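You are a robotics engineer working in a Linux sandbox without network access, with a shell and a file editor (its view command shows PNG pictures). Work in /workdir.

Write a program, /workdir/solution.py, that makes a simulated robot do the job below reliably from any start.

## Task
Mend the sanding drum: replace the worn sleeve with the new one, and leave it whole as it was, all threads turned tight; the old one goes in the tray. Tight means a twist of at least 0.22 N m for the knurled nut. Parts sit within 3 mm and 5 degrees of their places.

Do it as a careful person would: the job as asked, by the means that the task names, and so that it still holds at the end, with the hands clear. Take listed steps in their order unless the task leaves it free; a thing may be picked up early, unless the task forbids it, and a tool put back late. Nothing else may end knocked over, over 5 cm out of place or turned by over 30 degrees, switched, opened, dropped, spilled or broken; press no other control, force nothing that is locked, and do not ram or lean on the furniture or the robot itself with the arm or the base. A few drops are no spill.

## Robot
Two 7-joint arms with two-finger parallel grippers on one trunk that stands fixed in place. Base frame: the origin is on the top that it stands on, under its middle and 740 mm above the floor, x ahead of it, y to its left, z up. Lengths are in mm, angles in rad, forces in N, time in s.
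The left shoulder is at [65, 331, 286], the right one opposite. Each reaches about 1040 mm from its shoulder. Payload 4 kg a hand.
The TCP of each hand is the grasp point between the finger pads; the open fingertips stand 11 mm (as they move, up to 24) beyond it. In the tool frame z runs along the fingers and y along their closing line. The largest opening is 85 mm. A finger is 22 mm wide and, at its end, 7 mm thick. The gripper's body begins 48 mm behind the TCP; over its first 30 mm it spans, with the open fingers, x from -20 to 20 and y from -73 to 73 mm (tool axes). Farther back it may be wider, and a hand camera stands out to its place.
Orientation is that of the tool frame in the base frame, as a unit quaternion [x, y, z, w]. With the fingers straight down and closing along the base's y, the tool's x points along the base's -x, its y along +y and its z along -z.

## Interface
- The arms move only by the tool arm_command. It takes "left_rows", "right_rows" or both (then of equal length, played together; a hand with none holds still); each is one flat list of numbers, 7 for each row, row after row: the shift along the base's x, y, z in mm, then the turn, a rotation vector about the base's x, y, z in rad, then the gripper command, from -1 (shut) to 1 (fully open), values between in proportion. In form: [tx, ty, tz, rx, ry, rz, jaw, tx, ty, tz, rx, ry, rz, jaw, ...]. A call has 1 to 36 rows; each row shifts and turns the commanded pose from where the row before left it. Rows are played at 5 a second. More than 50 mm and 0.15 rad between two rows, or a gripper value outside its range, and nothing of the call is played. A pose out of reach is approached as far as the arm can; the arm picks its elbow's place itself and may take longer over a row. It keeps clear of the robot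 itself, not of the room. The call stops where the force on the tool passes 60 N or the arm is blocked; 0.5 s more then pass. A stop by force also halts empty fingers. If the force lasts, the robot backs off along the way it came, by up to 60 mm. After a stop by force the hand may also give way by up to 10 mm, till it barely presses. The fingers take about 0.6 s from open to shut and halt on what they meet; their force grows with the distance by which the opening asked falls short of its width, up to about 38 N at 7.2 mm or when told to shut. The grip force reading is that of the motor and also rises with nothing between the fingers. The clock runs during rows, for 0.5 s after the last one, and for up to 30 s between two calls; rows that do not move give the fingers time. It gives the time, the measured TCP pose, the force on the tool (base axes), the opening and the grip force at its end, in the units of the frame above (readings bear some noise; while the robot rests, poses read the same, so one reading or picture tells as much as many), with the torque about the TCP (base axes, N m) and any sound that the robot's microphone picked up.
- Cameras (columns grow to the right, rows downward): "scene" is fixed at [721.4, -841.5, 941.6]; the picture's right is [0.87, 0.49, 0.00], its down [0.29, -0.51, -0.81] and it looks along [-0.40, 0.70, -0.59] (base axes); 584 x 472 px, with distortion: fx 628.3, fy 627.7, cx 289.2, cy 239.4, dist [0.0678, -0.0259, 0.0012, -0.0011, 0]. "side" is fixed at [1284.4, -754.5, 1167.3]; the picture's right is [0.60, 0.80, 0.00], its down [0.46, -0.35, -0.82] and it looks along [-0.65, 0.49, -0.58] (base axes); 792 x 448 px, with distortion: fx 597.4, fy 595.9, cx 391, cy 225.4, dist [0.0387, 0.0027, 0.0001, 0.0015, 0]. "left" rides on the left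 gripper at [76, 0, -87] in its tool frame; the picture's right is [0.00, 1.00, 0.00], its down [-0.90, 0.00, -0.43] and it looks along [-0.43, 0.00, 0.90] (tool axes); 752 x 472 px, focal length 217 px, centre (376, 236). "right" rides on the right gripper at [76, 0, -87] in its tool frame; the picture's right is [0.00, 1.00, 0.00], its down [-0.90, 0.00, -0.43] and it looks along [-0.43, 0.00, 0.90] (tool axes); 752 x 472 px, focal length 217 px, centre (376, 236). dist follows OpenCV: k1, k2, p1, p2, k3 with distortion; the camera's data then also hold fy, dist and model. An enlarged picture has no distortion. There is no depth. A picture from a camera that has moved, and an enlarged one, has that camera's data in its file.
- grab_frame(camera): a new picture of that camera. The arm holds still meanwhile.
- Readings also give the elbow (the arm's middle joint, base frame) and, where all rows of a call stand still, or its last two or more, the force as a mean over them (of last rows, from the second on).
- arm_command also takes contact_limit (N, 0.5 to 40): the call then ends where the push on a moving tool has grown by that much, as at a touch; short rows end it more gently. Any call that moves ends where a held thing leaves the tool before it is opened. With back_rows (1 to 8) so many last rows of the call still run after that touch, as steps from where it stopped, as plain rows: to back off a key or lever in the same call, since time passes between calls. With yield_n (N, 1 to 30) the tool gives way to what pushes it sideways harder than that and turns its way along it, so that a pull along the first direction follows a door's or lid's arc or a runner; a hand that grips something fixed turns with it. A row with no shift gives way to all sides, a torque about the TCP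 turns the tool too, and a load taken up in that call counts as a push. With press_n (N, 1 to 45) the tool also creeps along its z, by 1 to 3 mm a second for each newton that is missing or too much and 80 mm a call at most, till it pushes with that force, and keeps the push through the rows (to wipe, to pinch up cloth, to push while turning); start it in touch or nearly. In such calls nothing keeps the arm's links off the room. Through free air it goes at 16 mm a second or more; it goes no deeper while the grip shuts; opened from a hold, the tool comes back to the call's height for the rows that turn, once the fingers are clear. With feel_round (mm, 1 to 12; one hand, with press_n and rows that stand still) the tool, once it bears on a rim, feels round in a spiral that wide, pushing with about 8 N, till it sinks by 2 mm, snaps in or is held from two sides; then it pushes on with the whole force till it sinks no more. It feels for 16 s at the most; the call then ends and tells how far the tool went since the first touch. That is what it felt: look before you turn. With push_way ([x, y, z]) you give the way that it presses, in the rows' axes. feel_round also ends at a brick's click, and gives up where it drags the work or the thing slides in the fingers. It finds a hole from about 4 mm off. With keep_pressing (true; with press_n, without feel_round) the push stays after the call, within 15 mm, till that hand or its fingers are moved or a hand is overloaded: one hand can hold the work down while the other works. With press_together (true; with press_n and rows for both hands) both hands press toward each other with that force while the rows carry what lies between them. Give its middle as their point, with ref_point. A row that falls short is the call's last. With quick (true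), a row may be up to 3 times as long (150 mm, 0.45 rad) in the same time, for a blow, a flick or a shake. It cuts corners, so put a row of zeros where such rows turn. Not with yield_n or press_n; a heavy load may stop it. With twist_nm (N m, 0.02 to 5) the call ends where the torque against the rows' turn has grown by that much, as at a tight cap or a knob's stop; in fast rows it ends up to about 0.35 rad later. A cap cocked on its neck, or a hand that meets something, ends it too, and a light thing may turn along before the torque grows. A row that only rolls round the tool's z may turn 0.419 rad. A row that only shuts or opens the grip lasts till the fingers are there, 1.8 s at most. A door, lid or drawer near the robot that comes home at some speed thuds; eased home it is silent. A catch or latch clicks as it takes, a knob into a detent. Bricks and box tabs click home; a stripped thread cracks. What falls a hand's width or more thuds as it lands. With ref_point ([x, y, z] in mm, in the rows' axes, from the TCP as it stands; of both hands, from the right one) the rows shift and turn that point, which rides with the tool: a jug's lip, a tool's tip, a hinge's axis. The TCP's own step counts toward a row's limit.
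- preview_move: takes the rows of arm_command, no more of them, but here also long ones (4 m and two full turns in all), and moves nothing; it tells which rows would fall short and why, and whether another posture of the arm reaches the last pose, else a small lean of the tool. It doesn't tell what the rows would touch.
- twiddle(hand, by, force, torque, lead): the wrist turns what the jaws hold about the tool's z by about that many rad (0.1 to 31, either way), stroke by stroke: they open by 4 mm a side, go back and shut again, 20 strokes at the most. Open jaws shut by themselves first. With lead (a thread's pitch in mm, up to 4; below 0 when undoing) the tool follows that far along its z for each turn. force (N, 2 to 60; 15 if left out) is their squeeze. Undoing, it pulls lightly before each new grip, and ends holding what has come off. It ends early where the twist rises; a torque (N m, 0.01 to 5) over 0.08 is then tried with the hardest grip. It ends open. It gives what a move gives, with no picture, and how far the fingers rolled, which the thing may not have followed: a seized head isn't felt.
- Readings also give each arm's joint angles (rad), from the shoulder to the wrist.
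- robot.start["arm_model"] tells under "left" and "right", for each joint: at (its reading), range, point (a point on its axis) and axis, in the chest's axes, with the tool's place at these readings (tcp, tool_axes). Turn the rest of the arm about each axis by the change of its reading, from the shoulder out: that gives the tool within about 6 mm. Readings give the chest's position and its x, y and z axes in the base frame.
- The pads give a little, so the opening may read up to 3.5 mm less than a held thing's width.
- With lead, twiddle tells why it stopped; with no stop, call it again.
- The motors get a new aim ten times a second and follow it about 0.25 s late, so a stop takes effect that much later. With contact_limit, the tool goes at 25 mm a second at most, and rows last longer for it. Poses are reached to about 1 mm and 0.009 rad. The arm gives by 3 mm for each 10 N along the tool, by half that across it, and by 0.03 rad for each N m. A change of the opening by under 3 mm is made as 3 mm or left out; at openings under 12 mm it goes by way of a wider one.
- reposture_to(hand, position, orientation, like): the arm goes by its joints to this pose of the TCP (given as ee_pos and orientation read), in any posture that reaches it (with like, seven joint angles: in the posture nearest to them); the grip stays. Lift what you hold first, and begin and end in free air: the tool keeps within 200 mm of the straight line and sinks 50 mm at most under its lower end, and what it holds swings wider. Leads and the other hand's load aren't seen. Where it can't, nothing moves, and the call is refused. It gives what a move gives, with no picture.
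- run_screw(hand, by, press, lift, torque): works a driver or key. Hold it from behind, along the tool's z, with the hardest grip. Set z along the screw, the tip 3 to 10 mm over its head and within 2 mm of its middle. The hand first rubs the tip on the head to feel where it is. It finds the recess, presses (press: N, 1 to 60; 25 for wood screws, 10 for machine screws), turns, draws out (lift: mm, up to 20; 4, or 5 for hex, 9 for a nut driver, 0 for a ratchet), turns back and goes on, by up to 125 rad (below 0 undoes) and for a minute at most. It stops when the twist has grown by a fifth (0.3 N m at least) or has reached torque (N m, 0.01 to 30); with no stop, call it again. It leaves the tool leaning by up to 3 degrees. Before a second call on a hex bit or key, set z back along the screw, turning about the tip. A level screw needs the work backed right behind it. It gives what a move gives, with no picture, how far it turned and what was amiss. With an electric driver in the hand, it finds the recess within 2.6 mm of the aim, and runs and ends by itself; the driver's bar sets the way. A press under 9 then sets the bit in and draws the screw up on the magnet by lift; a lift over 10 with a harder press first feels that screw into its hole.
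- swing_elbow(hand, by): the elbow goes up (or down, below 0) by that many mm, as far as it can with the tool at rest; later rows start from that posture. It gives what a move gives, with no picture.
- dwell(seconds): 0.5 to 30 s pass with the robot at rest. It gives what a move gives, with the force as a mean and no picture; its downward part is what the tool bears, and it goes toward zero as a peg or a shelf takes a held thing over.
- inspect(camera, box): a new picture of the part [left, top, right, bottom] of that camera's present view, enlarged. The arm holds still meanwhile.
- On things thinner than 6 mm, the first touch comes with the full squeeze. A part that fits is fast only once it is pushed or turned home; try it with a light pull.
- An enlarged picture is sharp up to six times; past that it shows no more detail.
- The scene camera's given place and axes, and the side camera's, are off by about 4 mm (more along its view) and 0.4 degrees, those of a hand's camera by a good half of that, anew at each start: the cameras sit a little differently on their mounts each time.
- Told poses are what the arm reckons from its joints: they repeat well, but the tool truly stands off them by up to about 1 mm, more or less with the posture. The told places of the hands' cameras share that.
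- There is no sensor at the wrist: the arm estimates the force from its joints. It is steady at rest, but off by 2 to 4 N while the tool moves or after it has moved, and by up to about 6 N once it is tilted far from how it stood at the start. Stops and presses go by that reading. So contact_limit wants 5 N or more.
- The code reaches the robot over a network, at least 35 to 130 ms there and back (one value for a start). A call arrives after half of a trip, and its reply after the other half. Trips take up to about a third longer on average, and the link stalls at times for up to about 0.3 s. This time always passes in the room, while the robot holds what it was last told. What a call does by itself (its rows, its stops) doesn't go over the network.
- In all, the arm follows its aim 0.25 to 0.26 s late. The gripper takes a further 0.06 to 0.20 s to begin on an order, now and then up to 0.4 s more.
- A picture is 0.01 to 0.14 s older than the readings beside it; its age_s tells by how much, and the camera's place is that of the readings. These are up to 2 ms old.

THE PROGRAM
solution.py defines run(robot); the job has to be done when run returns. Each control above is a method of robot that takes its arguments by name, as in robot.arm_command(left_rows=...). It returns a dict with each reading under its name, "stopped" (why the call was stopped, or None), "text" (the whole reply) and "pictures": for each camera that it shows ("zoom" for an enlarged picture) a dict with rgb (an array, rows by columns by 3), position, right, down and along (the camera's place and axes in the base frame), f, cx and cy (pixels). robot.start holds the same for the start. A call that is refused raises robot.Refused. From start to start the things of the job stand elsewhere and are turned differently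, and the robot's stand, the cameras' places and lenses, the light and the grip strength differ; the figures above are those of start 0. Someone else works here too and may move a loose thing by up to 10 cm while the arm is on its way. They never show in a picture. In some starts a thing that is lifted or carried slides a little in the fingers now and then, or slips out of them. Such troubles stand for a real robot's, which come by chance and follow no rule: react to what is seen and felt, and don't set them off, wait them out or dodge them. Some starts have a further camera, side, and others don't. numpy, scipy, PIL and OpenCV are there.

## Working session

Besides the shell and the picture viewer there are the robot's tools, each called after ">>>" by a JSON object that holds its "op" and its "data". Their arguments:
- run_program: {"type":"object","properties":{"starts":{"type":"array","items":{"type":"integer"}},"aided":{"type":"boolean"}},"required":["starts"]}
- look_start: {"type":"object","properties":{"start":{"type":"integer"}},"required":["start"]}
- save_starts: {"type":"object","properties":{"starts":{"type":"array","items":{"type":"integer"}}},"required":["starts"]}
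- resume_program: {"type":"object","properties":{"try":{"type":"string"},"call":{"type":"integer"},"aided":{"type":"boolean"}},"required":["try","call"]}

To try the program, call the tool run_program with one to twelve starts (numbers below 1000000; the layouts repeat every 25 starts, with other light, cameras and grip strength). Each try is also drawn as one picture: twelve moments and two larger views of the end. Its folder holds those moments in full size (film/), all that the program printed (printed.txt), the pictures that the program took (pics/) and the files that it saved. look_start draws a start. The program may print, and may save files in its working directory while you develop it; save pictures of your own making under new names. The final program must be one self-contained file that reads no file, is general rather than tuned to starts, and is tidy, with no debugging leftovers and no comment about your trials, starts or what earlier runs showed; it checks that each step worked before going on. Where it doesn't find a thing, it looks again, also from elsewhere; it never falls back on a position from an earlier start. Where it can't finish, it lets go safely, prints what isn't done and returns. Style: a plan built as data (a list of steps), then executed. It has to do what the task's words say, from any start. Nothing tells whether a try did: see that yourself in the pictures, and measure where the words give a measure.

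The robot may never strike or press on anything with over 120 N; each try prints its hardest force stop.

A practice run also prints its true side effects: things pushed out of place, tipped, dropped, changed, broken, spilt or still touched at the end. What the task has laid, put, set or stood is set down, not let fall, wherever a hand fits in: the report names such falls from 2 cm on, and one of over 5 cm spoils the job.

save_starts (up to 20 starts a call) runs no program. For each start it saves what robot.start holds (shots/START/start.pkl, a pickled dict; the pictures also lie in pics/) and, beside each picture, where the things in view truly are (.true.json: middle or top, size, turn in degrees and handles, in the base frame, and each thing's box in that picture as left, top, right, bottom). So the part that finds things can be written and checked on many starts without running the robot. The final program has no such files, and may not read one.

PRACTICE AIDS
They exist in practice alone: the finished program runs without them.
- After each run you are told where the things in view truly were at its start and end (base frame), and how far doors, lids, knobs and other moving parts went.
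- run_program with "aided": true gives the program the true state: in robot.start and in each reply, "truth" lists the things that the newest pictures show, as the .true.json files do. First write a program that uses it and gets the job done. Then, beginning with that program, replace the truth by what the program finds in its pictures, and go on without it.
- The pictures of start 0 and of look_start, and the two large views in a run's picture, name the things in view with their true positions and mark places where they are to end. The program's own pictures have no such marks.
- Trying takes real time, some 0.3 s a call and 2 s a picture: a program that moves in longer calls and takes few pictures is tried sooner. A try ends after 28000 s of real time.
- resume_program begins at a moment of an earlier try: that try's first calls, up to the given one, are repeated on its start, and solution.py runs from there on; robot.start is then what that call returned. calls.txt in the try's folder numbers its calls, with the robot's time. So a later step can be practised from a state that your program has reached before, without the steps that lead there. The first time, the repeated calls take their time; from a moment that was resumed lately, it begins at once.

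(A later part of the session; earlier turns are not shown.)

```bash
cd /workdir && ls && wc -l src/*.py && cat build.sh && cat src/a_head.py src/b_see.py
```

```text
__pycache__
build.sh
ctx.sh
dev_flip.py
dv.py
e1.py
geo.py
m.png
m0.py
mont.py
off.py
pics
runs
seg.sh
sheet.py
shots
solution.py
src
src_v1
src_v2
src_v3
start0
stats.py
sub.py
t1.py
t2.out
t2.py
t2b.py
t3.py
t4.py
t_bench.py
t_coarse.py
t_fine.py
t_fine2.py
tab.py
v
xlib.py
   97 src/a_head.py
  274 src/b_see.py
  241 src/c_move.py
  116 src/d_room.py
  739 src/e_job.py
   82 src/z_dev.py
 1549 total
#!/bin/sh
cd /workdir
cat src/[a-e]_*.py > solution.py
[ "$1" = final ] || cat src/z_dev.py >> solution.py
python -m py_compile solution.py && wc -l solution.py
"""Replace the worn sleeve of a sanding drum.

One hand does the work while the other arm stands upright out of its way.
Things are found by their colour in wide pictures and measured by fitting
their outline in enlarged ones.  Units are mm, rad and N, in the base frame.
"""
import contextlib
import itertools
import math
from collections import namedtuple

import cv2
import numpy as np
from scipy.optimize import minimize
from scipy.spatial.transform import Rotation

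UP = np.array([0.0, 0.0, 1.0])

# A round part.  profile: (radius, height above its middle) of the rims that make its outline;
# seat: the height of its middle on the drum; grip: from its middle up to the TCP;
# opening and squeeze: the openings asked for to go round it and to hold it.  A sleeve is
# held lightly, since it would go oval in a hard grip and pinch the loose rubber core.
Part = namedtuple("Part", "name colour radius height profile seat grip opening squeeze")
NUT = Part("nut", "brass", 18, 17, ((17.7, 7.6), (17.1, 8.5)), 153.5, 17.5, 50, 0)
NUT_BORE = NUT._replace(name="nut's bore", profile=((6.33, 8.5),))
KNURL = ((17.7, -5.7), (17.7, 5.7))  # the nut's outline when it stands on its edge
RING = Part("ring", "blue", 29, 12, ((29, -6), (29, 5), (28, 6)), 139, 17, 74, 0)
WORN = Part("worn sleeve", "tan", 26, 74, ((25.6, -37), (25.6, 37)), 95, 29, 74, 48.5)
NEW = WORN._replace(name="new sleeve", colour="red")

FLANGE_TOP = 58.0
CORE_TOP = 133.0
STUD_TOP = 163.0
THREAD_START = 164.0  # the nut's middle where its thread first takes
PITCH = 1.75
STROKE = 2.0  # rad that the nut is turned between two grips
LEAD = PITCH * STROKE / math.tau
LIGHT_SQUEEZE = 32.5  # an opening at which the fingers slip on the nut before it is tight
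TIGHT = 0.40  # N m: well over the 0.22 asked for, to cover the error of the arm's estimate

TRAY_SIZE = np.array([150.0, 130.0, 40.0])
TRAY_FLOOR = 4.0

# Bounds of hue (degrees) and saturation, once a camera's colour cast is taken out.
COLOURS = {
    "blue": ((208, 240), (0.45, 1.1)),
    "brass": ((30, 62), (0.33, 1.1)),
    "yellow": ((38, 58), (0.50, 1.1)),
    "red": ((-10, 19), (0.38, 1.1)),
    "tan": ((21, 42), (0.22, 0.74)),
    "bench": ((200, 228), (0.14, 0.40)),
}

Pose = namedtuple("Pose", "centre axis")  # of a thing, in the base frame or in the tool's
Tool = namedtuple("Tool", "point frame")  # the TCP, and the tool's axes as columns


class Setback(Exception):
    """Something didn't work; a fresh look and another attempt may mend it."""


def unit(vector):
    return np.asarray(vector, float) / np.linalg.norm(vector)


def heading(angle):
    return np.array([math.cos(angle), math.sin(angle), 0.0])


def wrap(angle):
    return (angle + math.pi) % math.tau - math.pi


def turn(rotation_vector):
    return Rotation.from_rotvec(rotation_vector).as_matrix()


def angle_between(a, b):
    return math.acos(np.clip(unit(a) @ unit(b), -1, 1))


def align(a, b):
    """The least rotation that takes the direction a to b."""
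    normal = np.cross(a, b)
    return turn(normal / max(np.linalg.norm(normal), 1e-9) * angle_between(a, b))


def flat_distance(a, b):
    return math.hypot(a[0] - b[0], a[1] - b[1])


def upright(place, z):
    return Pose(np.array([place[0], place[1], z], float), UP)


def is_lying(pose):
    return abs(pose.axis[2]) < 0.5


# ---------------------------------------------------------------- seeing

def colour_cast(rgb):
    """The tint that a camera gives to grey things."""
    hsv = cv2.cvtColor(rgb, cv2.COLOR_RGB2HSV)
    grey = rgb[(hsv[..., 1] < 55) & (hsv[..., 2] > 30)].astype(float)
    if len(grey) < 500:
        return np.ones(3)
    return np.median(grey / grey.mean(1, keepdims=True), 0)


def likeness(rgb, colour):
    """From 0 to 1: how well each pixel has the named colour."""
    (hue_low, hue_high), (sat_low, sat_high) = COLOURS[colour]
    hue, sat, value = cv2.split(cv2.cvtColor(rgb, cv2.COLOR_RGB2HSV))
    hue = (hue + 60) % 360 - 60
    if colour == "brass":  # glare bleaches the metal
        glare = rgb[..., :2].min(-1) > 0.88
        hue, sat = np.where(glare, 45, hue), np.where(glare, 0.6, sat)
    margins = [(hue - hue_low) / 8, (hue_high - hue) / 8, (sat - sat_low) / 0.16,
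               (sat_high - sat) / 0.16, (value - 0.08) / 0.06]
    return np.clip(np.min(margins, 0) + 0.5, 0, 1).astype(np.float32)


class View:
    """A picture together with its camera."""

    def __init__(self, picture, cast, shift=0.0):
        self.position = np.array(picture["position"], float) + shift
        self.axes = np.array([picture[key] for key in ("right", "down", "along")], float)
        self.focal = np.array([picture["f"], picture.get("fy", picture["f"])], float)
        self.middle = np.array([picture["cx"], picture["cy"]], float)
        self.dist = picture.get("dist")
        self.rgb = cv2.GaussianBlur((picture["rgb"] / (255 * cast)).astype(np.float32), (0, 0), 0.7)
        self.size = np.array(self.rgb.shape[1::-1])
        self._patches = {}

    def _distort(self, xy):
        if self.dist is None:
            return xy
        k1, k2, p1, p2, k3 = self.dist
        x, y = xy[..., 0], xy[..., 1]
        r2 = np.minimum(x * x + y * y, 1.0)
        gain = 1 + r2 * (k1 + r2 * (k2 + r2 * k3))
        return np.stack([x * gain + 2 * p1 * x * y + p2 * (r2 + 2 * x * x),
                         y * gain + 2 * p2 * x * y + p1 * (r2 + 2 * y * y)], -1)

    def depth(self, points):
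        return (points - self.position) @ self.axes[2]

    def project(self, points):
        local = (points - self.position) @ self.axes.T
        return self.middle + self.focal * self._distort(local[..., :2] / np.maximum(local[..., 2:], 1))

    def shows(self, points):
        pixels = self.project(points)
        return (self.depth(points) > 20) & np.all((pixels > 1) & (pixels < self.size - 2), -1)

    def on_plane(self, pixel, z):
        """Where the ray through a pixel meets the level z, or None."""
        seen = (np.asarray(pixel) - self.middle) / self.focal
        ray = np.append(2 * seen - self._distort(seen), 1) @ self.axes
        if ray[2] > -0.1 or self.position[2] < z + 20:
            return None
        return self.position + ray * (z - self.position[2]) / ray[2]

    def sample(self, pixels):
        return cv2.remap(self.rgb, pixels.astype(np.float32), None, cv2.INTER_LINEAR,
                         borderMode=cv2.BORDER_REPLICATE)

    def patches(self, colour):
        """The convex outlines of all patches of a colour."""
        if colour not in self._patches:
            mask = likeness(self.rgb, colour) > 0.5
            found = outlines(mask)
            if colour == "red":  # from above, a sleeve is mostly its brown inside
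                found += outlines(mask | (likeness(self.rgb, "tan") > 0.3), mask)
            self._patches[colour] = found
        return self._patches[colour]


def outlines(mask, seed=None):
    """Convex outlines of the regions of a mask; with seed, of those that hold enough of it."""
    mask = cv2.morphologyEx(mask.astype(np.uint8), cv2.MORPH_CLOSE, np.ones((3, 3), np.uint8))
    count, labels, stats, _ = cv2.connectedComponentsWithStats(mask)
    found = []
    for label in sorted(range(1, count), key=lambda k: -stats[k, 4])[:40]:
        x, y, w, h, area = stats[label]
        region = labels[y:y + h, x:x + w] == label
        if area < 15 or min(w, h) < 4:
            continue
        if seed is None or seed[y:y + h, x:x + w][region].mean() > 0.12:
            found.append(hull(np.argwhere(region)[:, ::-1] + (x, y)))
    return [shape for shape in found if cv2.contourArea(shape) > 10]


def hull(pixels):
    return cv2.convexHull(np.asarray(pixels, np.float32))[:, 0]


def centroid(shape):
    moments = cv2.moments(shape)
    return np.array([moments["m10"], moments["m01"]]) / max(moments["m00"], 1e-6)


def rims(part, pose, count=16):
    """Points on the rims of a round part."""
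    across = unit(np.cross(pose.axis, [1, 0, 0] if abs(pose.axis[0]) < 0.7 else [0, 1, 0]))
    angles = np.linspace(0, math.tau, count, endpoint=False)
    circle = np.outer(np.cos(angles), across) + np.outer(np.sin(angles), np.cross(pose.axis, across))
    profile = KNURL if part is NUT and is_lying(pose) else part.profile
    return np.vstack([pose.centre + r * circle + h * pose.axis for r, h in profile])


def tray_corners(pose):
    """The tray's eight corners; its pose's axis is its long side."""
    frame = np.array([pose.axis, np.cross(UP, pose.axis), UP])
    signs = np.array([(a, b, c) for c in (-1, 1) for a, b in ((-1, -1), (1, -1), (1, 1), (-1, 1))])
    return pose.centre + (signs * TRAY_SIZE / 2) @ frame


def overlap(view, colour, points):
    """From 0 to 1: how well the outline of these points matches a patch of the colour."""
    if view.shows(points).mean() < 0.5 or view.depth(points).min() < 20:
        return 0.0
    shape = hull(view.project(points))
    area, best = cv2.contourArea(shape), 0.0
    for patch in view.patches(colour):
        patch_area = cv2.contourArea(patch)
        if 0.2 * area < patch_area < 5 * area:
            common = min(cv2.intersectConvexConvex(shape, patch)[0], area, patch_area)
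            best = max(best, common / (area + patch_area - common))
    return best


def vacated(view, colour, points):
    """Whether the bare bench shows where a thing with this outline should be."""
    middle = points.mean(0)
    inside = np.vstack([middle + share * (points - middle) for share in (0.4, 0.8)])
    bare = view.shows(inside) & (likeness(view.sample(view.project(inside)[None]), "bench")[0] > 0.5)
    return bare.mean() > 0.2 and overlap(view, colour, points) < 0.72


def guesses(view, colour, points_of, z, axes):
    """For each patch of the colour, the pose at height z that would look most like it."""
    for patch in view.patches(colour):
        middle = view.on_plane(centroid(patch), z)
        if middle is None or flat_distance(middle, (0, 0)) > 1000:
            continue
        options = []
        for axis in axes:
            points = points_of(Pose(middle, axis))
            drawn = view.on_plane(centroid(hull(view.project(points))), z)
            if drawn is not None:
                pose = Pose(2 * middle - drawn, axis)
                options.append((overlap(view, colour, points_of(pose)), pose))
        if options:
            score, pose = max(options, key=lambda option: option[0])
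            if score > 0.4:
                yield pose


def spot(views, features, z, axes=(UP,), accept=None):
    """The pose at height z that the views agree on best, and how well (0 to 1).

    features are pairs of a colour and a function from a pose to the points of that colour.
    The score is that of the second best view, which a drawing of the thing can't satisfy.
    """
    def scores(pose):
        shapes = [(colour, points_of(pose)) for colour, points_of in features]
        return sorted((np.mean([overlap(view, *shape) for shape in shapes]) for view in views),
                      reverse=True)

    def moved(pose, x):
        return Pose(pose.centre + [x[0], x[1], 0], turn(UP * x[2] / 50) @ pose.axis)

    poses = [pose for view in views for pose in guesses(view, *features[0], z, axes)
             if accept is None or accept(pose)]
    if not poses:
        return None, 0.0
    best = max(poses, key=lambda pose: np.sum(np.square(scores(pose)[:3])) + scores(pose)[:2][-1])
    fit = minimize(lambda x: -np.sum(np.square(scores(moved(best, x)))), np.zeros(3),
                   method="Nelder-Mead",
                   options={"initial_simplex": np.vstack([np.zeros(3), 4 * np.eye(3)]), "maxfev": 60})
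    best = moved(best, fit.x)
    return best, scores(best)[:2][-1]


def silhouette(view, part, pose, count=96):
    """Points spread along a part's outline as the view has it, and the outward normals there."""
    points = rims(part, pose, 72)
    pixels = view.project(points)
    order = cv2.convexHull(pixels.astype(np.float32), returnPoints=False)[:, 0]
    order = np.append(order, order[0])
    way = np.append(0, np.cumsum(np.linalg.norm(np.diff(pixels[order], axis=0), axis=1)))
    stops = np.linspace(0, way[-1], count, endpoint=False)
    points = np.column_stack([np.interp(stops, way, points[order, k]) for k in range(3)])
    pixels = view.project(points)
    tangents = np.roll(pixels, -1, 0) - np.roll(pixels, 1, 0)
    normals = tangents[:, ::-1] * [1, -1] / np.linalg.norm(tangents, axis=1, keepdims=True)
    outward = np.sign(np.sum(normals * (pixels - pixels.mean(0))))
    return points, normals * (-outward if part is NUT_BORE else outward)


def edge_gaps(view, colour, pixels, normals, reach, bright=False):
    """How far along each normal the colour, or its bright part, ends (pixels), and whether it does."""
    steps = np.arange(-int(reach) - 4, int(reach) + 5)
    strip = view.sample(pixels[:, None] + steps[:, None] * normals[:, None])
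    like = likeness(strip, colour)
    if bright:
        like *= strip[..., 0]
        like /= max(np.median(like.max(1)), 0.1)
    inside = (like[:, :-8] + like[:, 1:-7] + like[:, 2:-6]) / 3
    outside = (like[:, 6:-2] + like[:, 7:-1] + like[:, 8:]) / 3
    drop = np.clip(inside - outside, 0, 1)
    contrast = np.linalg.norm(strip[:, 5:-3] - strip[:, 3:-5], axis=2)
    strength = drop * np.sqrt(contrast)
    rows, best = np.arange(len(pixels)), np.clip(strength.argmax(1), 1, strength.shape[1] - 2)
    before, peak, after = (strength[rows, best + k] for k in (-1, 0, 1))
    between = np.clip((after - before) / np.maximum(2 * (2 * peak - before - after), 1e-6), -0.5, 0.5)
    return steps[4:-4][best] + between, drop[rows, best] > 0.25


def fit_outline(view, part, pose, slack, tilt_slack=0.0, reach=8.0):
    """Shift and tilt a part till its outline lies on the picture's edges.

    slack is how far the pose may be off along x, y and z.  Gives the pose, and the share
    of the outline that was found.
    """
    start, change, share = pose, np.zeros(7), 0.0
    bright = part.colour == "brass" and not is_lying(pose)  # the nut's side mirrors what is around
    swell = 0.25 * (part is NUT)  # its chamfer may look bright or dark, as the light falls
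    stiffness = np.diag(1 / np.square(np.maximum([*slack, *[tilt_slack] * 3, swell], 1e-5)))
    for span in (reach, reach, reach * 0.7, reach / 2, reach / 3, 1.5, 1.0, 0.8):
        if view.depth(rims(part, pose)).min() < 20:
            return start, 0.0
        points, normals = silhouette(view, part, pose)
        pixels = view.project(points)
        scale = view.focal[0] / view.depth(points)
        gaps, found = edge_gaps(view, part.colour, pixels + (change[6] * scale)[:, None] * normals,
                                normals, max(3, span * scale.mean()), bright)
        gaps, found = gaps / scale, found & view.shows(points)
        share = np.mean(found & (np.abs(gaps) < 0.6))
        pulls = np.column_stack([np.sum((view.project(points + 0.01 * e) - pixels) * normals, 1)
                                 for e in np.eye(3)]) / (0.01 * scale[:, None])
        slopes = np.column_stack([pulls, np.cross(points - pose.centre, pulls), np.ones(len(gaps))])
        step = np.zeros(7)
        for _ in range(5):
            weights = found / (1 + np.square((gaps - slopes @ step) / (span / 3))) ** 2
            weighted = slopes.T * weights / max(0.5, span / 3) ** 2
            step = np.linalg.solve(weighted @ slopes + stiffness, weighted @ gaps - stiffness @ change)
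        change += step
        pose = Pose(start.centre + change[:3], turn(change[3:6]) @ start.axis)
    return pose, share


def fit_part(view, part, pose, slack):
    """Like fit_outline; where the outline plainly shows the part to be askew, it is taken so."""
    found, share = fit_outline(view, part, pose, slack, 0.3 * is_lying(pose))
    was_askew = 0.1 < abs(pose.axis[2]) < 0.995
    if share < 0.85 or was_askew:
        askew, more = fit_outline(view, part, pose, (8, 8, 10), 0.3)
        plainly = share < 0.55 or abs(math.asin(askew.axis[2]) - math.pi / 2 * (not is_lying(pose))) > 0.1
        if more > share + (0 if was_askew else 0.15) and (plainly or was_askew):
            return askew, more
    return found, share


def shows_hub(view, pose):
    """Whether a slanting view shows the nut upside down: its bore then ends 5 mm above its rim."""
    bore, share = fit_outline(view, NUT_BORE, pose, (0.3, 0.3, 6), reach=4)
    return share > 0.6 and bore.centre[2] > pose.centre[2] + 2.7
```

```bash
cd /workdir && cat src/c_move.py src/d_room.py
```

```text
# ---------------------------------------------------------------- moving

UPPER_ARM, FOREARM, WRIST_TO_TCP = 420.8, 314.4, 309.5
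FINGERS_DOWN = np.diag([1.0, -1.0, -1.0])

Posture = namedtuple("Posture", "joints elbow wrist")


def looking_down(point, yaw, lean=0.0):
    """The fingers down, the hand's camera on the side that yaw points to, the wrist leaning that way."""
    return Tool(np.array(point, float), turn(UP * yaw) @ turn([0, lean, 0]) @ FINGERS_DOWN)


def shifted(tool, shift):
    return Tool(tool.point + shift, tool.frame)


def at_height(tool, z):
    return shifted(tool, UP * (z - tool.point[2]))


def yaw_of(tool):
    return math.atan2(tool.frame[0, 1], -tool.frame[1, 1])


def way_between(start, goal):
    """The shift and the turn from one tool pose to another, as six numbers."""
    return np.append(goal.point - start.point, Rotation.from_matrix(goal.frame @ start.frame.T).as_rotvec())


def route_between(start, goal, swing, height, bulge):
    """Tool poses across from above start to above goal, five to each leg of the way.

    The hand rolls by swing, keeps at least this height and bulges sideways from the straight line.
    """
    first, last = (at_height(tool, max(tool.point[2], height)).point for tool in (start, goal))
    way = last - first
    sideways = np.cross(UP, way) / max(np.linalg.norm(way), 100)
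    leans = [turn(-UP * yaw_of(tool)) @ tool.frame for tool in (start, goal)]
    lean_change = Rotation.from_matrix(leans[1] @ leans[0].T).as_rotvec()
    legs = math.ceil(max(np.linalg.norm(way) / 150, abs(swing) / 1.6, np.linalg.norm(lean_change) / 0.5,
                         2 if bulge else 1))
    return [Tool(first + t * way + math.sin(math.pi * t) * bulge * sideways,
                 turn(UP * (yaw_of(start) + t * swing)) @ turn(t * lean_change) @ leans[0])
            for t in np.linspace(0, 1, 5 * legs + 1)]


def detours(start, goal):
    """The choices of swing, height and bulge for a route, each after its cost, the cheapest first."""
    low, high = sorted((start.point[2], goal.point[2]))
    heights = [*np.linspace(low, high, 2 + int((high - low) / 50)), *(high + np.array([30, 70, 120, 190]))]
    short = wrap(yaw_of(goal) - yaw_of(start))
    choices = itertools.product((short, short - math.copysign(math.tau, short)), heights,
                                (0, 50, -50, 110, -110))
    return sorted((abs(swing) + (height - low) / 100 + (max(0, height - high) + abs(bulge)) / 30,
                   swing, height, bulge) for swing, height, bulge in choices)


def planned_hold(part, lean=0.0, lying=False):
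    """A part's pose in the tool frame, for a wrist that leans; the fingers' lowest corner leads."""
    level, _, up = looking_down((0, 0, 0), 0, lean).frame
    tip = 29.4 - part.radius / 3  # the fingers reach farther as they close
    corner = np.array([-11 * np.clip(up[0] / 0.55, -1, 1), 0, tip])
    return Pose(corner + 10 * up, level) if lying else Pose(corner + (tip - part.grip) * up, up)


def held_pose(tool, hold):
    return Pose(tool.point + tool.frame @ hold.centre, tool.frame @ hold.axis)


def hold_of(tool, pose):
    return Pose((pose.centre - tool.point) @ tool.frame, pose.axis @ tool.frame)


def tool_for(hold, pose, yaw):
    """The tool pose that has a part so held at this pose, turned by yaw about the part's axis."""
    frame = align(UP, pose.axis) @ turn(UP * yaw) @ align(FINGERS_DOWN @ hold.axis, UP) @ FINGERS_DOWN
    return Tool(pose.centre - frame @ hold.centre, frame)


class Hand:
    """One arm with its gripper and its camera."""

    def __init__(self, robot, name, readings):
        self.robot, self.name, self.readings = robot, name, readings
        self.sign = 1 if name == "right" else -1
        base = robot.start["arm_model"][name]["point"][0]
        self.shoulder = np.array([base[0], base[1], 0.0]) + robot.start["chest position"]
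        self.aim = self.tool  # the commanded pose, from which the next rows start
        self.opening = 85.0
        self.barred = []  # tool poses that the arm has failed to reach
        picture = robot.start["pictures"][name]
        mount = {key: picture[key] @ self.aim.frame for key in ("right", "down", "along")}
        mount["position"] = (picture["position"] - self.aim.point) @ self.aim.frame
        self.cast = colour_cast(picture["rgb"])
        self.camera = View({**picture, **mount}, self.cast)  # in the tool frame
        self.camera_shift = np.zeros(3)

    def read(self, what):
        return np.array(self.readings[f"{self.name}_{what}"], float)

    @property
    def tool(self):
        return Tool(self.read("ee_pos"), Rotation.from_quat(self.read("orientation")).as_matrix())

    def call(self, control, **arguments):
        try:
            reply = getattr(self.robot, control)(**arguments)
        except self.robot.Refused as refusal:
            raise Setback(f"{control} was refused: {refusal}") from refusal
        self.readings.update(reply)
        return reply

    def posture(self, tool):
        """The posture with the elbow on top that reaches a tool pose, or None."""
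        if any(np.linalg.norm(tool.point - other.point) < 30 and np.sum(tool.frame * other.frame) > 2.85
               for other in self.barred):
            return None
        wrist = tool.point - WRIST_TO_TCP * tool.frame[:, 2]
        span = wrist - self.shoulder
        length = np.linalg.norm(span)
        if not 256 < length < 722 or math.hypot(*span[:2]) < 120:
            return None
        swing = math.atan2(span[1], span[0])
        bend = math.acos((length ** 2 - UPPER_ARM ** 2 - FOREARM ** 2) / (2 * UPPER_ARM * FOREARM))
        tip = math.acos(span[2] / length) - math.atan2(FOREARM * math.sin(bend),
                                                       UPPER_ARM + FOREARM * math.cos(bend))
        local = (turn(UP * swing) @ turn([0, tip + bend, 0])).T @ tool.frame
        twist, nod = math.atan2(local[1, 2], local[0, 2]), math.acos(np.clip(local[2, 2], -1, 1))
        roll = wrap(math.pi - math.atan2(local[2, 1], -local[2, 0]))
        if abs(swing) > 2.9 or abs(twist) > 1.6 or not 0.15 < nod < 1.95 or abs(roll) > 2.9:
            return None
        joints = [self.sign * swing, tip, 0.0, bend, -self.sign * twist, nod, self.sign * roll]
        elbow = self.shoulder + UPPER_ARM * (math.sin(tip) * heading(swing) + math.cos(tip) * UP)
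        return Posture(joints, elbow, wrist)

    def play(self, steps, opening=None, **options):
        """Set the opening, then play rows of a shift and a turn.  Gives whether a touch ended them."""
        if opening is not None:
            self.opening, steps = opening, [np.zeros(6), *steps]
        rows = [float(value) for step in steps for value in (*step, self.opening / 42.5 - 1)]
        stopped = self.call("arm_command", **{f"{self.name}_rows": rows}, **options)["stopped"]
        for step in steps:
            self.aim = Tool(self.aim.point + step[:3], turn(step[3:]) @ self.aim.frame)
        if stopped or "press_n" in options:
            self.aim = self.tool
        if stopped and ("left the tool" in stopped or not options):
            raise Setback(f"the {self.name} arm stopped: {stopped}")
        return bool(stopped)

    def set_opening(self, opening):
        if opening != self.opening:
            self.play([], opening)

    def glide(self, goal, step=25.0, **options):
        """Go to a tool pose in a straight line."""
        way = way_between(self.aim, goal)
        count = math.ceil(max(np.linalg.norm(way[:3]) / step, np.linalg.norm(way[3:]) / 0.14, 0.1))
        count = min(count, 35)
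        stopped = self.play([way / count] * count, **options)
        if not stopped and np.linalg.norm(self.tool.point - goal.point) > 8:
            self.aim = self.tool
            self.barred.append(goal)
            raise Setback(f"the {self.name} arm fell short of its aim")
        return stopped

    def feel_to(self, z, limit=7.0, step=4.0):
        """Go straight up or down to a height, unless something resists.  Gives the way that is left."""
        start = self.aim
        if not self.glide(at_height(start, z), step, contact_limit=limit):
            return 0.0
        self.aim = at_height(start, self.tool.point[2])
        return max(0.1, abs(self.aim.point[2] - z))

    def rise_to(self, z, step=30.0):
        if self.aim.point[2] < z - 2:
            self.glide(at_height(self.aim, z), step)

    def swivel(self, goal, opening):
        """Set the opening, then roll about the vertical to a tool pose that is otherwise close by."""
        angle = wrap(yaw_of(goal) - yaw_of(self.aim))
        count = math.ceil(abs(angle) / 0.401)
        rolled = Tool(self.aim.point, turn(UP * angle) @ self.aim.frame)
        rolls = [np.append(np.zeros(3), UP * angle / count) for _ in range(count)]
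        self.play([*rolls, way_between(rolled, goal)], opening)

    def twiddle(self, torque):
        """Turn clockwise by a stroke.  Gives whether the twist rose to the torque."""
        reply = self.call("twiddle", hand=self.name, by=STROKE, force=20, torque=torque, lead=PITCH)
        self.aim, self.opening = self.tool, float(self.read("width"))
        return "rose to the torque" in reply["text"]

    def repose(self, goal, joints):
        """Go to a tool pose by the joints, into the posture nearest to the given one."""
        reply = self.call("reposture_to", hand=self.name, position=goal.point.tolist(),
                          orientation=Rotation.from_matrix(goal.frame).as_quat().tolist(),
                          like=[float(angle) for angle in joints])
        self.aim = self.tool if reply["stopped"] else goal
        if reply["stopped"]:
            raise Setback(f"the {self.name} arm stopped: {reply['stopped']}")

    def move_to(self, goal):
        """Go to a tool pose with the elbow on top, or else in a straight line."""
        try:
            self.repose(goal, self.posture(goal).joints)
        except Setback as setback:
            if not isinstance(setback.__cause__, self.robot.Refused):
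                raise
            self.glide(goal)

    def stand_by(self, work):
        """Stand the arm upright, leaning away from the work."""
        swing = math.atan2(work[1] - self.shoulder[1], work[0] - self.shoulder[0])
        joints = [self.sign * swing, -0.3, 0.0, 0.4, 0.0, 1.6, self.read("joint angles")[6]]
        model = self.robot.start["arm_model"][self.name]
        frame, shift = np.eye(3), np.zeros(3)
        for at, point, axis, angle in zip(model["at"], model["point"], model["axis"], joints):
            joint = turn(unit(axis) * (angle - at))
            shift = shift + frame @ (point - joint @ point)
            frame = frame @ joint
        point = frame @ model["tcp"] + shift + self.robot.start["chest position"]
        self.repose(Tool(point, frame @ np.array(model["tool_axes"]).T), joints)

    def view(self, picture):
        return View(picture, self.cast, self.tool.frame @ self.camera_shift)

    def look(self):
        return self.view(self.call("grab_frame", camera=self.name)["pictures"][self.name])

    def look_closely(self, part, pose, border=16):
        """An enlarged view of a part's place."""
        points = (rims(part, pose) - self.tool.point) @ self.tool.frame
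        pixels = self.camera.project(points)
        margin = border * self.camera.focal[0] / max(self.camera.depth(points).mean(), 50)
        box = np.clip([pixels.min(0) - margin, pixels.max(0) + margin], 0, self.camera.size)
        if np.min(box[1] - box[0]) < 10:
            raise Setback(f"the {part.name} is out of sight")
        reply = self.call("inspect", camera=self.name, box=[int(v) for v in box.ravel()])
        return self.view(reply["pictures"]["zoom"])


# ---------------------------------------------------------------- the room to move in

# The robot's own mast, as capsules: two ends and a radius.
MAST = [((0, 0, 0), (0, 0, 25), 52), ((-100, 15, 88), (55, 15, 88), 19),
        ((-100, -15, 88), (55, -15, 88), 19), ((0, 0, 100), (-155, 0, 735), 19)]

CELL = 10.0
GRID_CORNER = np.array([-500.0, -900.0])
GRID = np.stack(np.meshgrid(np.arange(135) * CELL + GRID_CORNER[0],
                            np.arange(181) * CELL + GRID_CORNER[1], [0.0], indexing="ij"), -1)[:, :, 0]


def hand_spheres(opening):
    """The gripper, its cameras and the wrist as spheres in the tool frame: x, y, z, radius."""
    half = opening / 2
    finger = [(0, half + 4, 8, 11), (0, half + 8, -12, 14), (0, half + 12, -35, 17),
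              (0, half + 8, -58, 22), (50, 24, -155, 28)]
    middle = [(0, 0, -72, 25), (82, 0, -92, 25), (50, 0, -105, 16), (-32, 0, -125, 32)]
    middle += [(0, 0, z, 46) for z in (-115, -160, -210, -260, -310)]
    return np.array(middle + finger + [(x, -y, z, r) for x, y, z, r in finger], float)


def capsule_gaps(spheres, capsules):
    """For each sphere, the gap to the nearest capsule."""
    starts, ends, radii = (np.array(column, float) for column in zip(*capsules))
    spans = ends - starts
    offsets = spheres[:, None, :3] - starts
    along = np.clip(np.sum(offsets * spans, -1) / np.maximum(np.sum(spans * spans, -1), 1e-9), 0, 1)
    gaps = np.linalg.norm(offsets - along[..., None] * spans, axis=-1) - radii
    return gaps.min(1) - spheres[:, 3]


def cells_of(points):
    return np.round((np.asarray(points)[..., :2] - GRID_CORNER) / CELL).astype(np.int32)


def at_cells(layer, points):
    cells = np.clip(cells_of(points), 0, np.array(layer.shape) - 1)
    return layer[cells[..., 0], cells[..., 1]]


def convex_mask(points):
    """The cells of the grid that lie between these points."""
    corners = cv2.convexHull(cells_of(points)[:, ::-1].copy())
    return cv2.fillConvexPoly(np.zeros(GRID.shape[:2], np.uint8), corners, 1) > 0


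def depth_in(mask):
    """For each cell of the grid, how far within the mask it lies; below 0 outside it."""
    inside, outside = (cv2.distanceTransform(side.astype(np.uint8), cv2.DIST_L2, 5) for side in (mask, ~mask))
    return (np.minimum(inside, 100) - np.minimum(outside, 100)) * CELL


def opened(mask, width):
    """A mask without its specks and strips of less than this many cells."""
    return cv2.morphologyEx(mask.astype(np.uint8), cv2.MORPH_OPEN, np.ones((width, width), np.uint8)) > 0


def bare_cells(view, from_drum):
    """The cells that have, in a view, the colour of the bench round the drum."""
    shown = view.shows(GRID)
    rgb = cv2.medianBlur(view.sample(view.project(GRID)), 3) + 0.01
    tone, light = np.log(rgb[..., [2, 1]] / rgb[..., :1]), np.log(rgb.sum(-1))
    near = shown & (from_drum > 80) & (from_drum < 220) & (tone[..., 0] > 0.15)
    if near.sum() < 30:
        return near
    own_tone, own_light = np.median(tone[near], 0), np.median(light[near])
    return (shown & (np.linalg.norm(tone - own_tone, axis=-1) < 0.45 * np.linalg.norm(own_tone))
            & (np.abs(light - own_light + 0.15) < 0.65))


def touching(points, radius, capsules):
    """For a grid of points, which lie within this distance of a capsule."""
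    spheres = np.insert(points.reshape(-1, 3), 3, radius, axis=1)
    return capsule_gaps(spheres, capsules).reshape(points.shape[:2]) < 0


class Bench:
    """Where the bench top is bare, and where something unknown stands on it or beyond it."""

    def __init__(self, views, drum, known, indoors):
        """known: capsules of the things whose places are known; indoors: points in the room."""
        from_drum = np.linalg.norm(GRID[..., :2] - drum[:2], axis=-1)
        seen = np.array([opened(bare_cells(view, from_drum), 3) for view in views])
        hidden = np.array([np.any([touching(GRID + share * (view.position - GRID), 10, known)
                                   for share in np.arange(0.1, 0.9, 0.08)], 0) for view in views])
        count, labels = cv2.connectedComponents((seen.sum(0) >= 2).astype(np.uint8))
        bare = np.isin(labels, [k for k in range(1, count) if np.sum((labels == k) & (from_drum < 200)) > 30])
        if bare.sum() < 100:
            raise Setback("the bench top was not recognised")
        whole = convex_mask(cv2.boxPoints(cv2.minAreaRect(GRID[bare][:, :2].astype(np.float32))))
        explained = touching(GRID + 20 * UP, 45, known) | hidden.all(0)
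        unknown = opened(whole & ~bare & ~opened((seen & ~hidden).any(0), 5) & ~explained, 5)
        self.bare_around = depth_in(bare)
        self.to_edge = depth_in(convex_mask(GRID[bare]))
        self.to_unknown = depth_in(~unknown)
        self.to_walls = 90 + depth_in(convex_mask(np.vstack([GRID[bare], indoors])))

    def is_open(self, point):
        """Whether a point is over the bench, and not within some unknown thing."""
        return at_cells(self.to_unknown, point) > -15 and at_cells(self.to_edge, point) > -60

    def gaps(self, spheres):
        """For each sphere, the gap to unknown things, which are taken to be steep and 280 mm high."""
        beside = at_cells(self.to_unknown, spheres) + 0.15 * spheres[:, 2]
        gaps = np.minimum(np.maximum(beside, spheres[:, 2] - 280), at_cells(self.to_walls, spheres))
        return gaps - spheres[:, 3]


def crowding(gap):
    """The cost of passing something with this gap; the shapes are drawn a little too large."""
    if gap < -13:
        return math.inf
    return (max(0.0, 35 - gap) / 12) ** 2 + 2 * max(0.0, 6 - gap)
```

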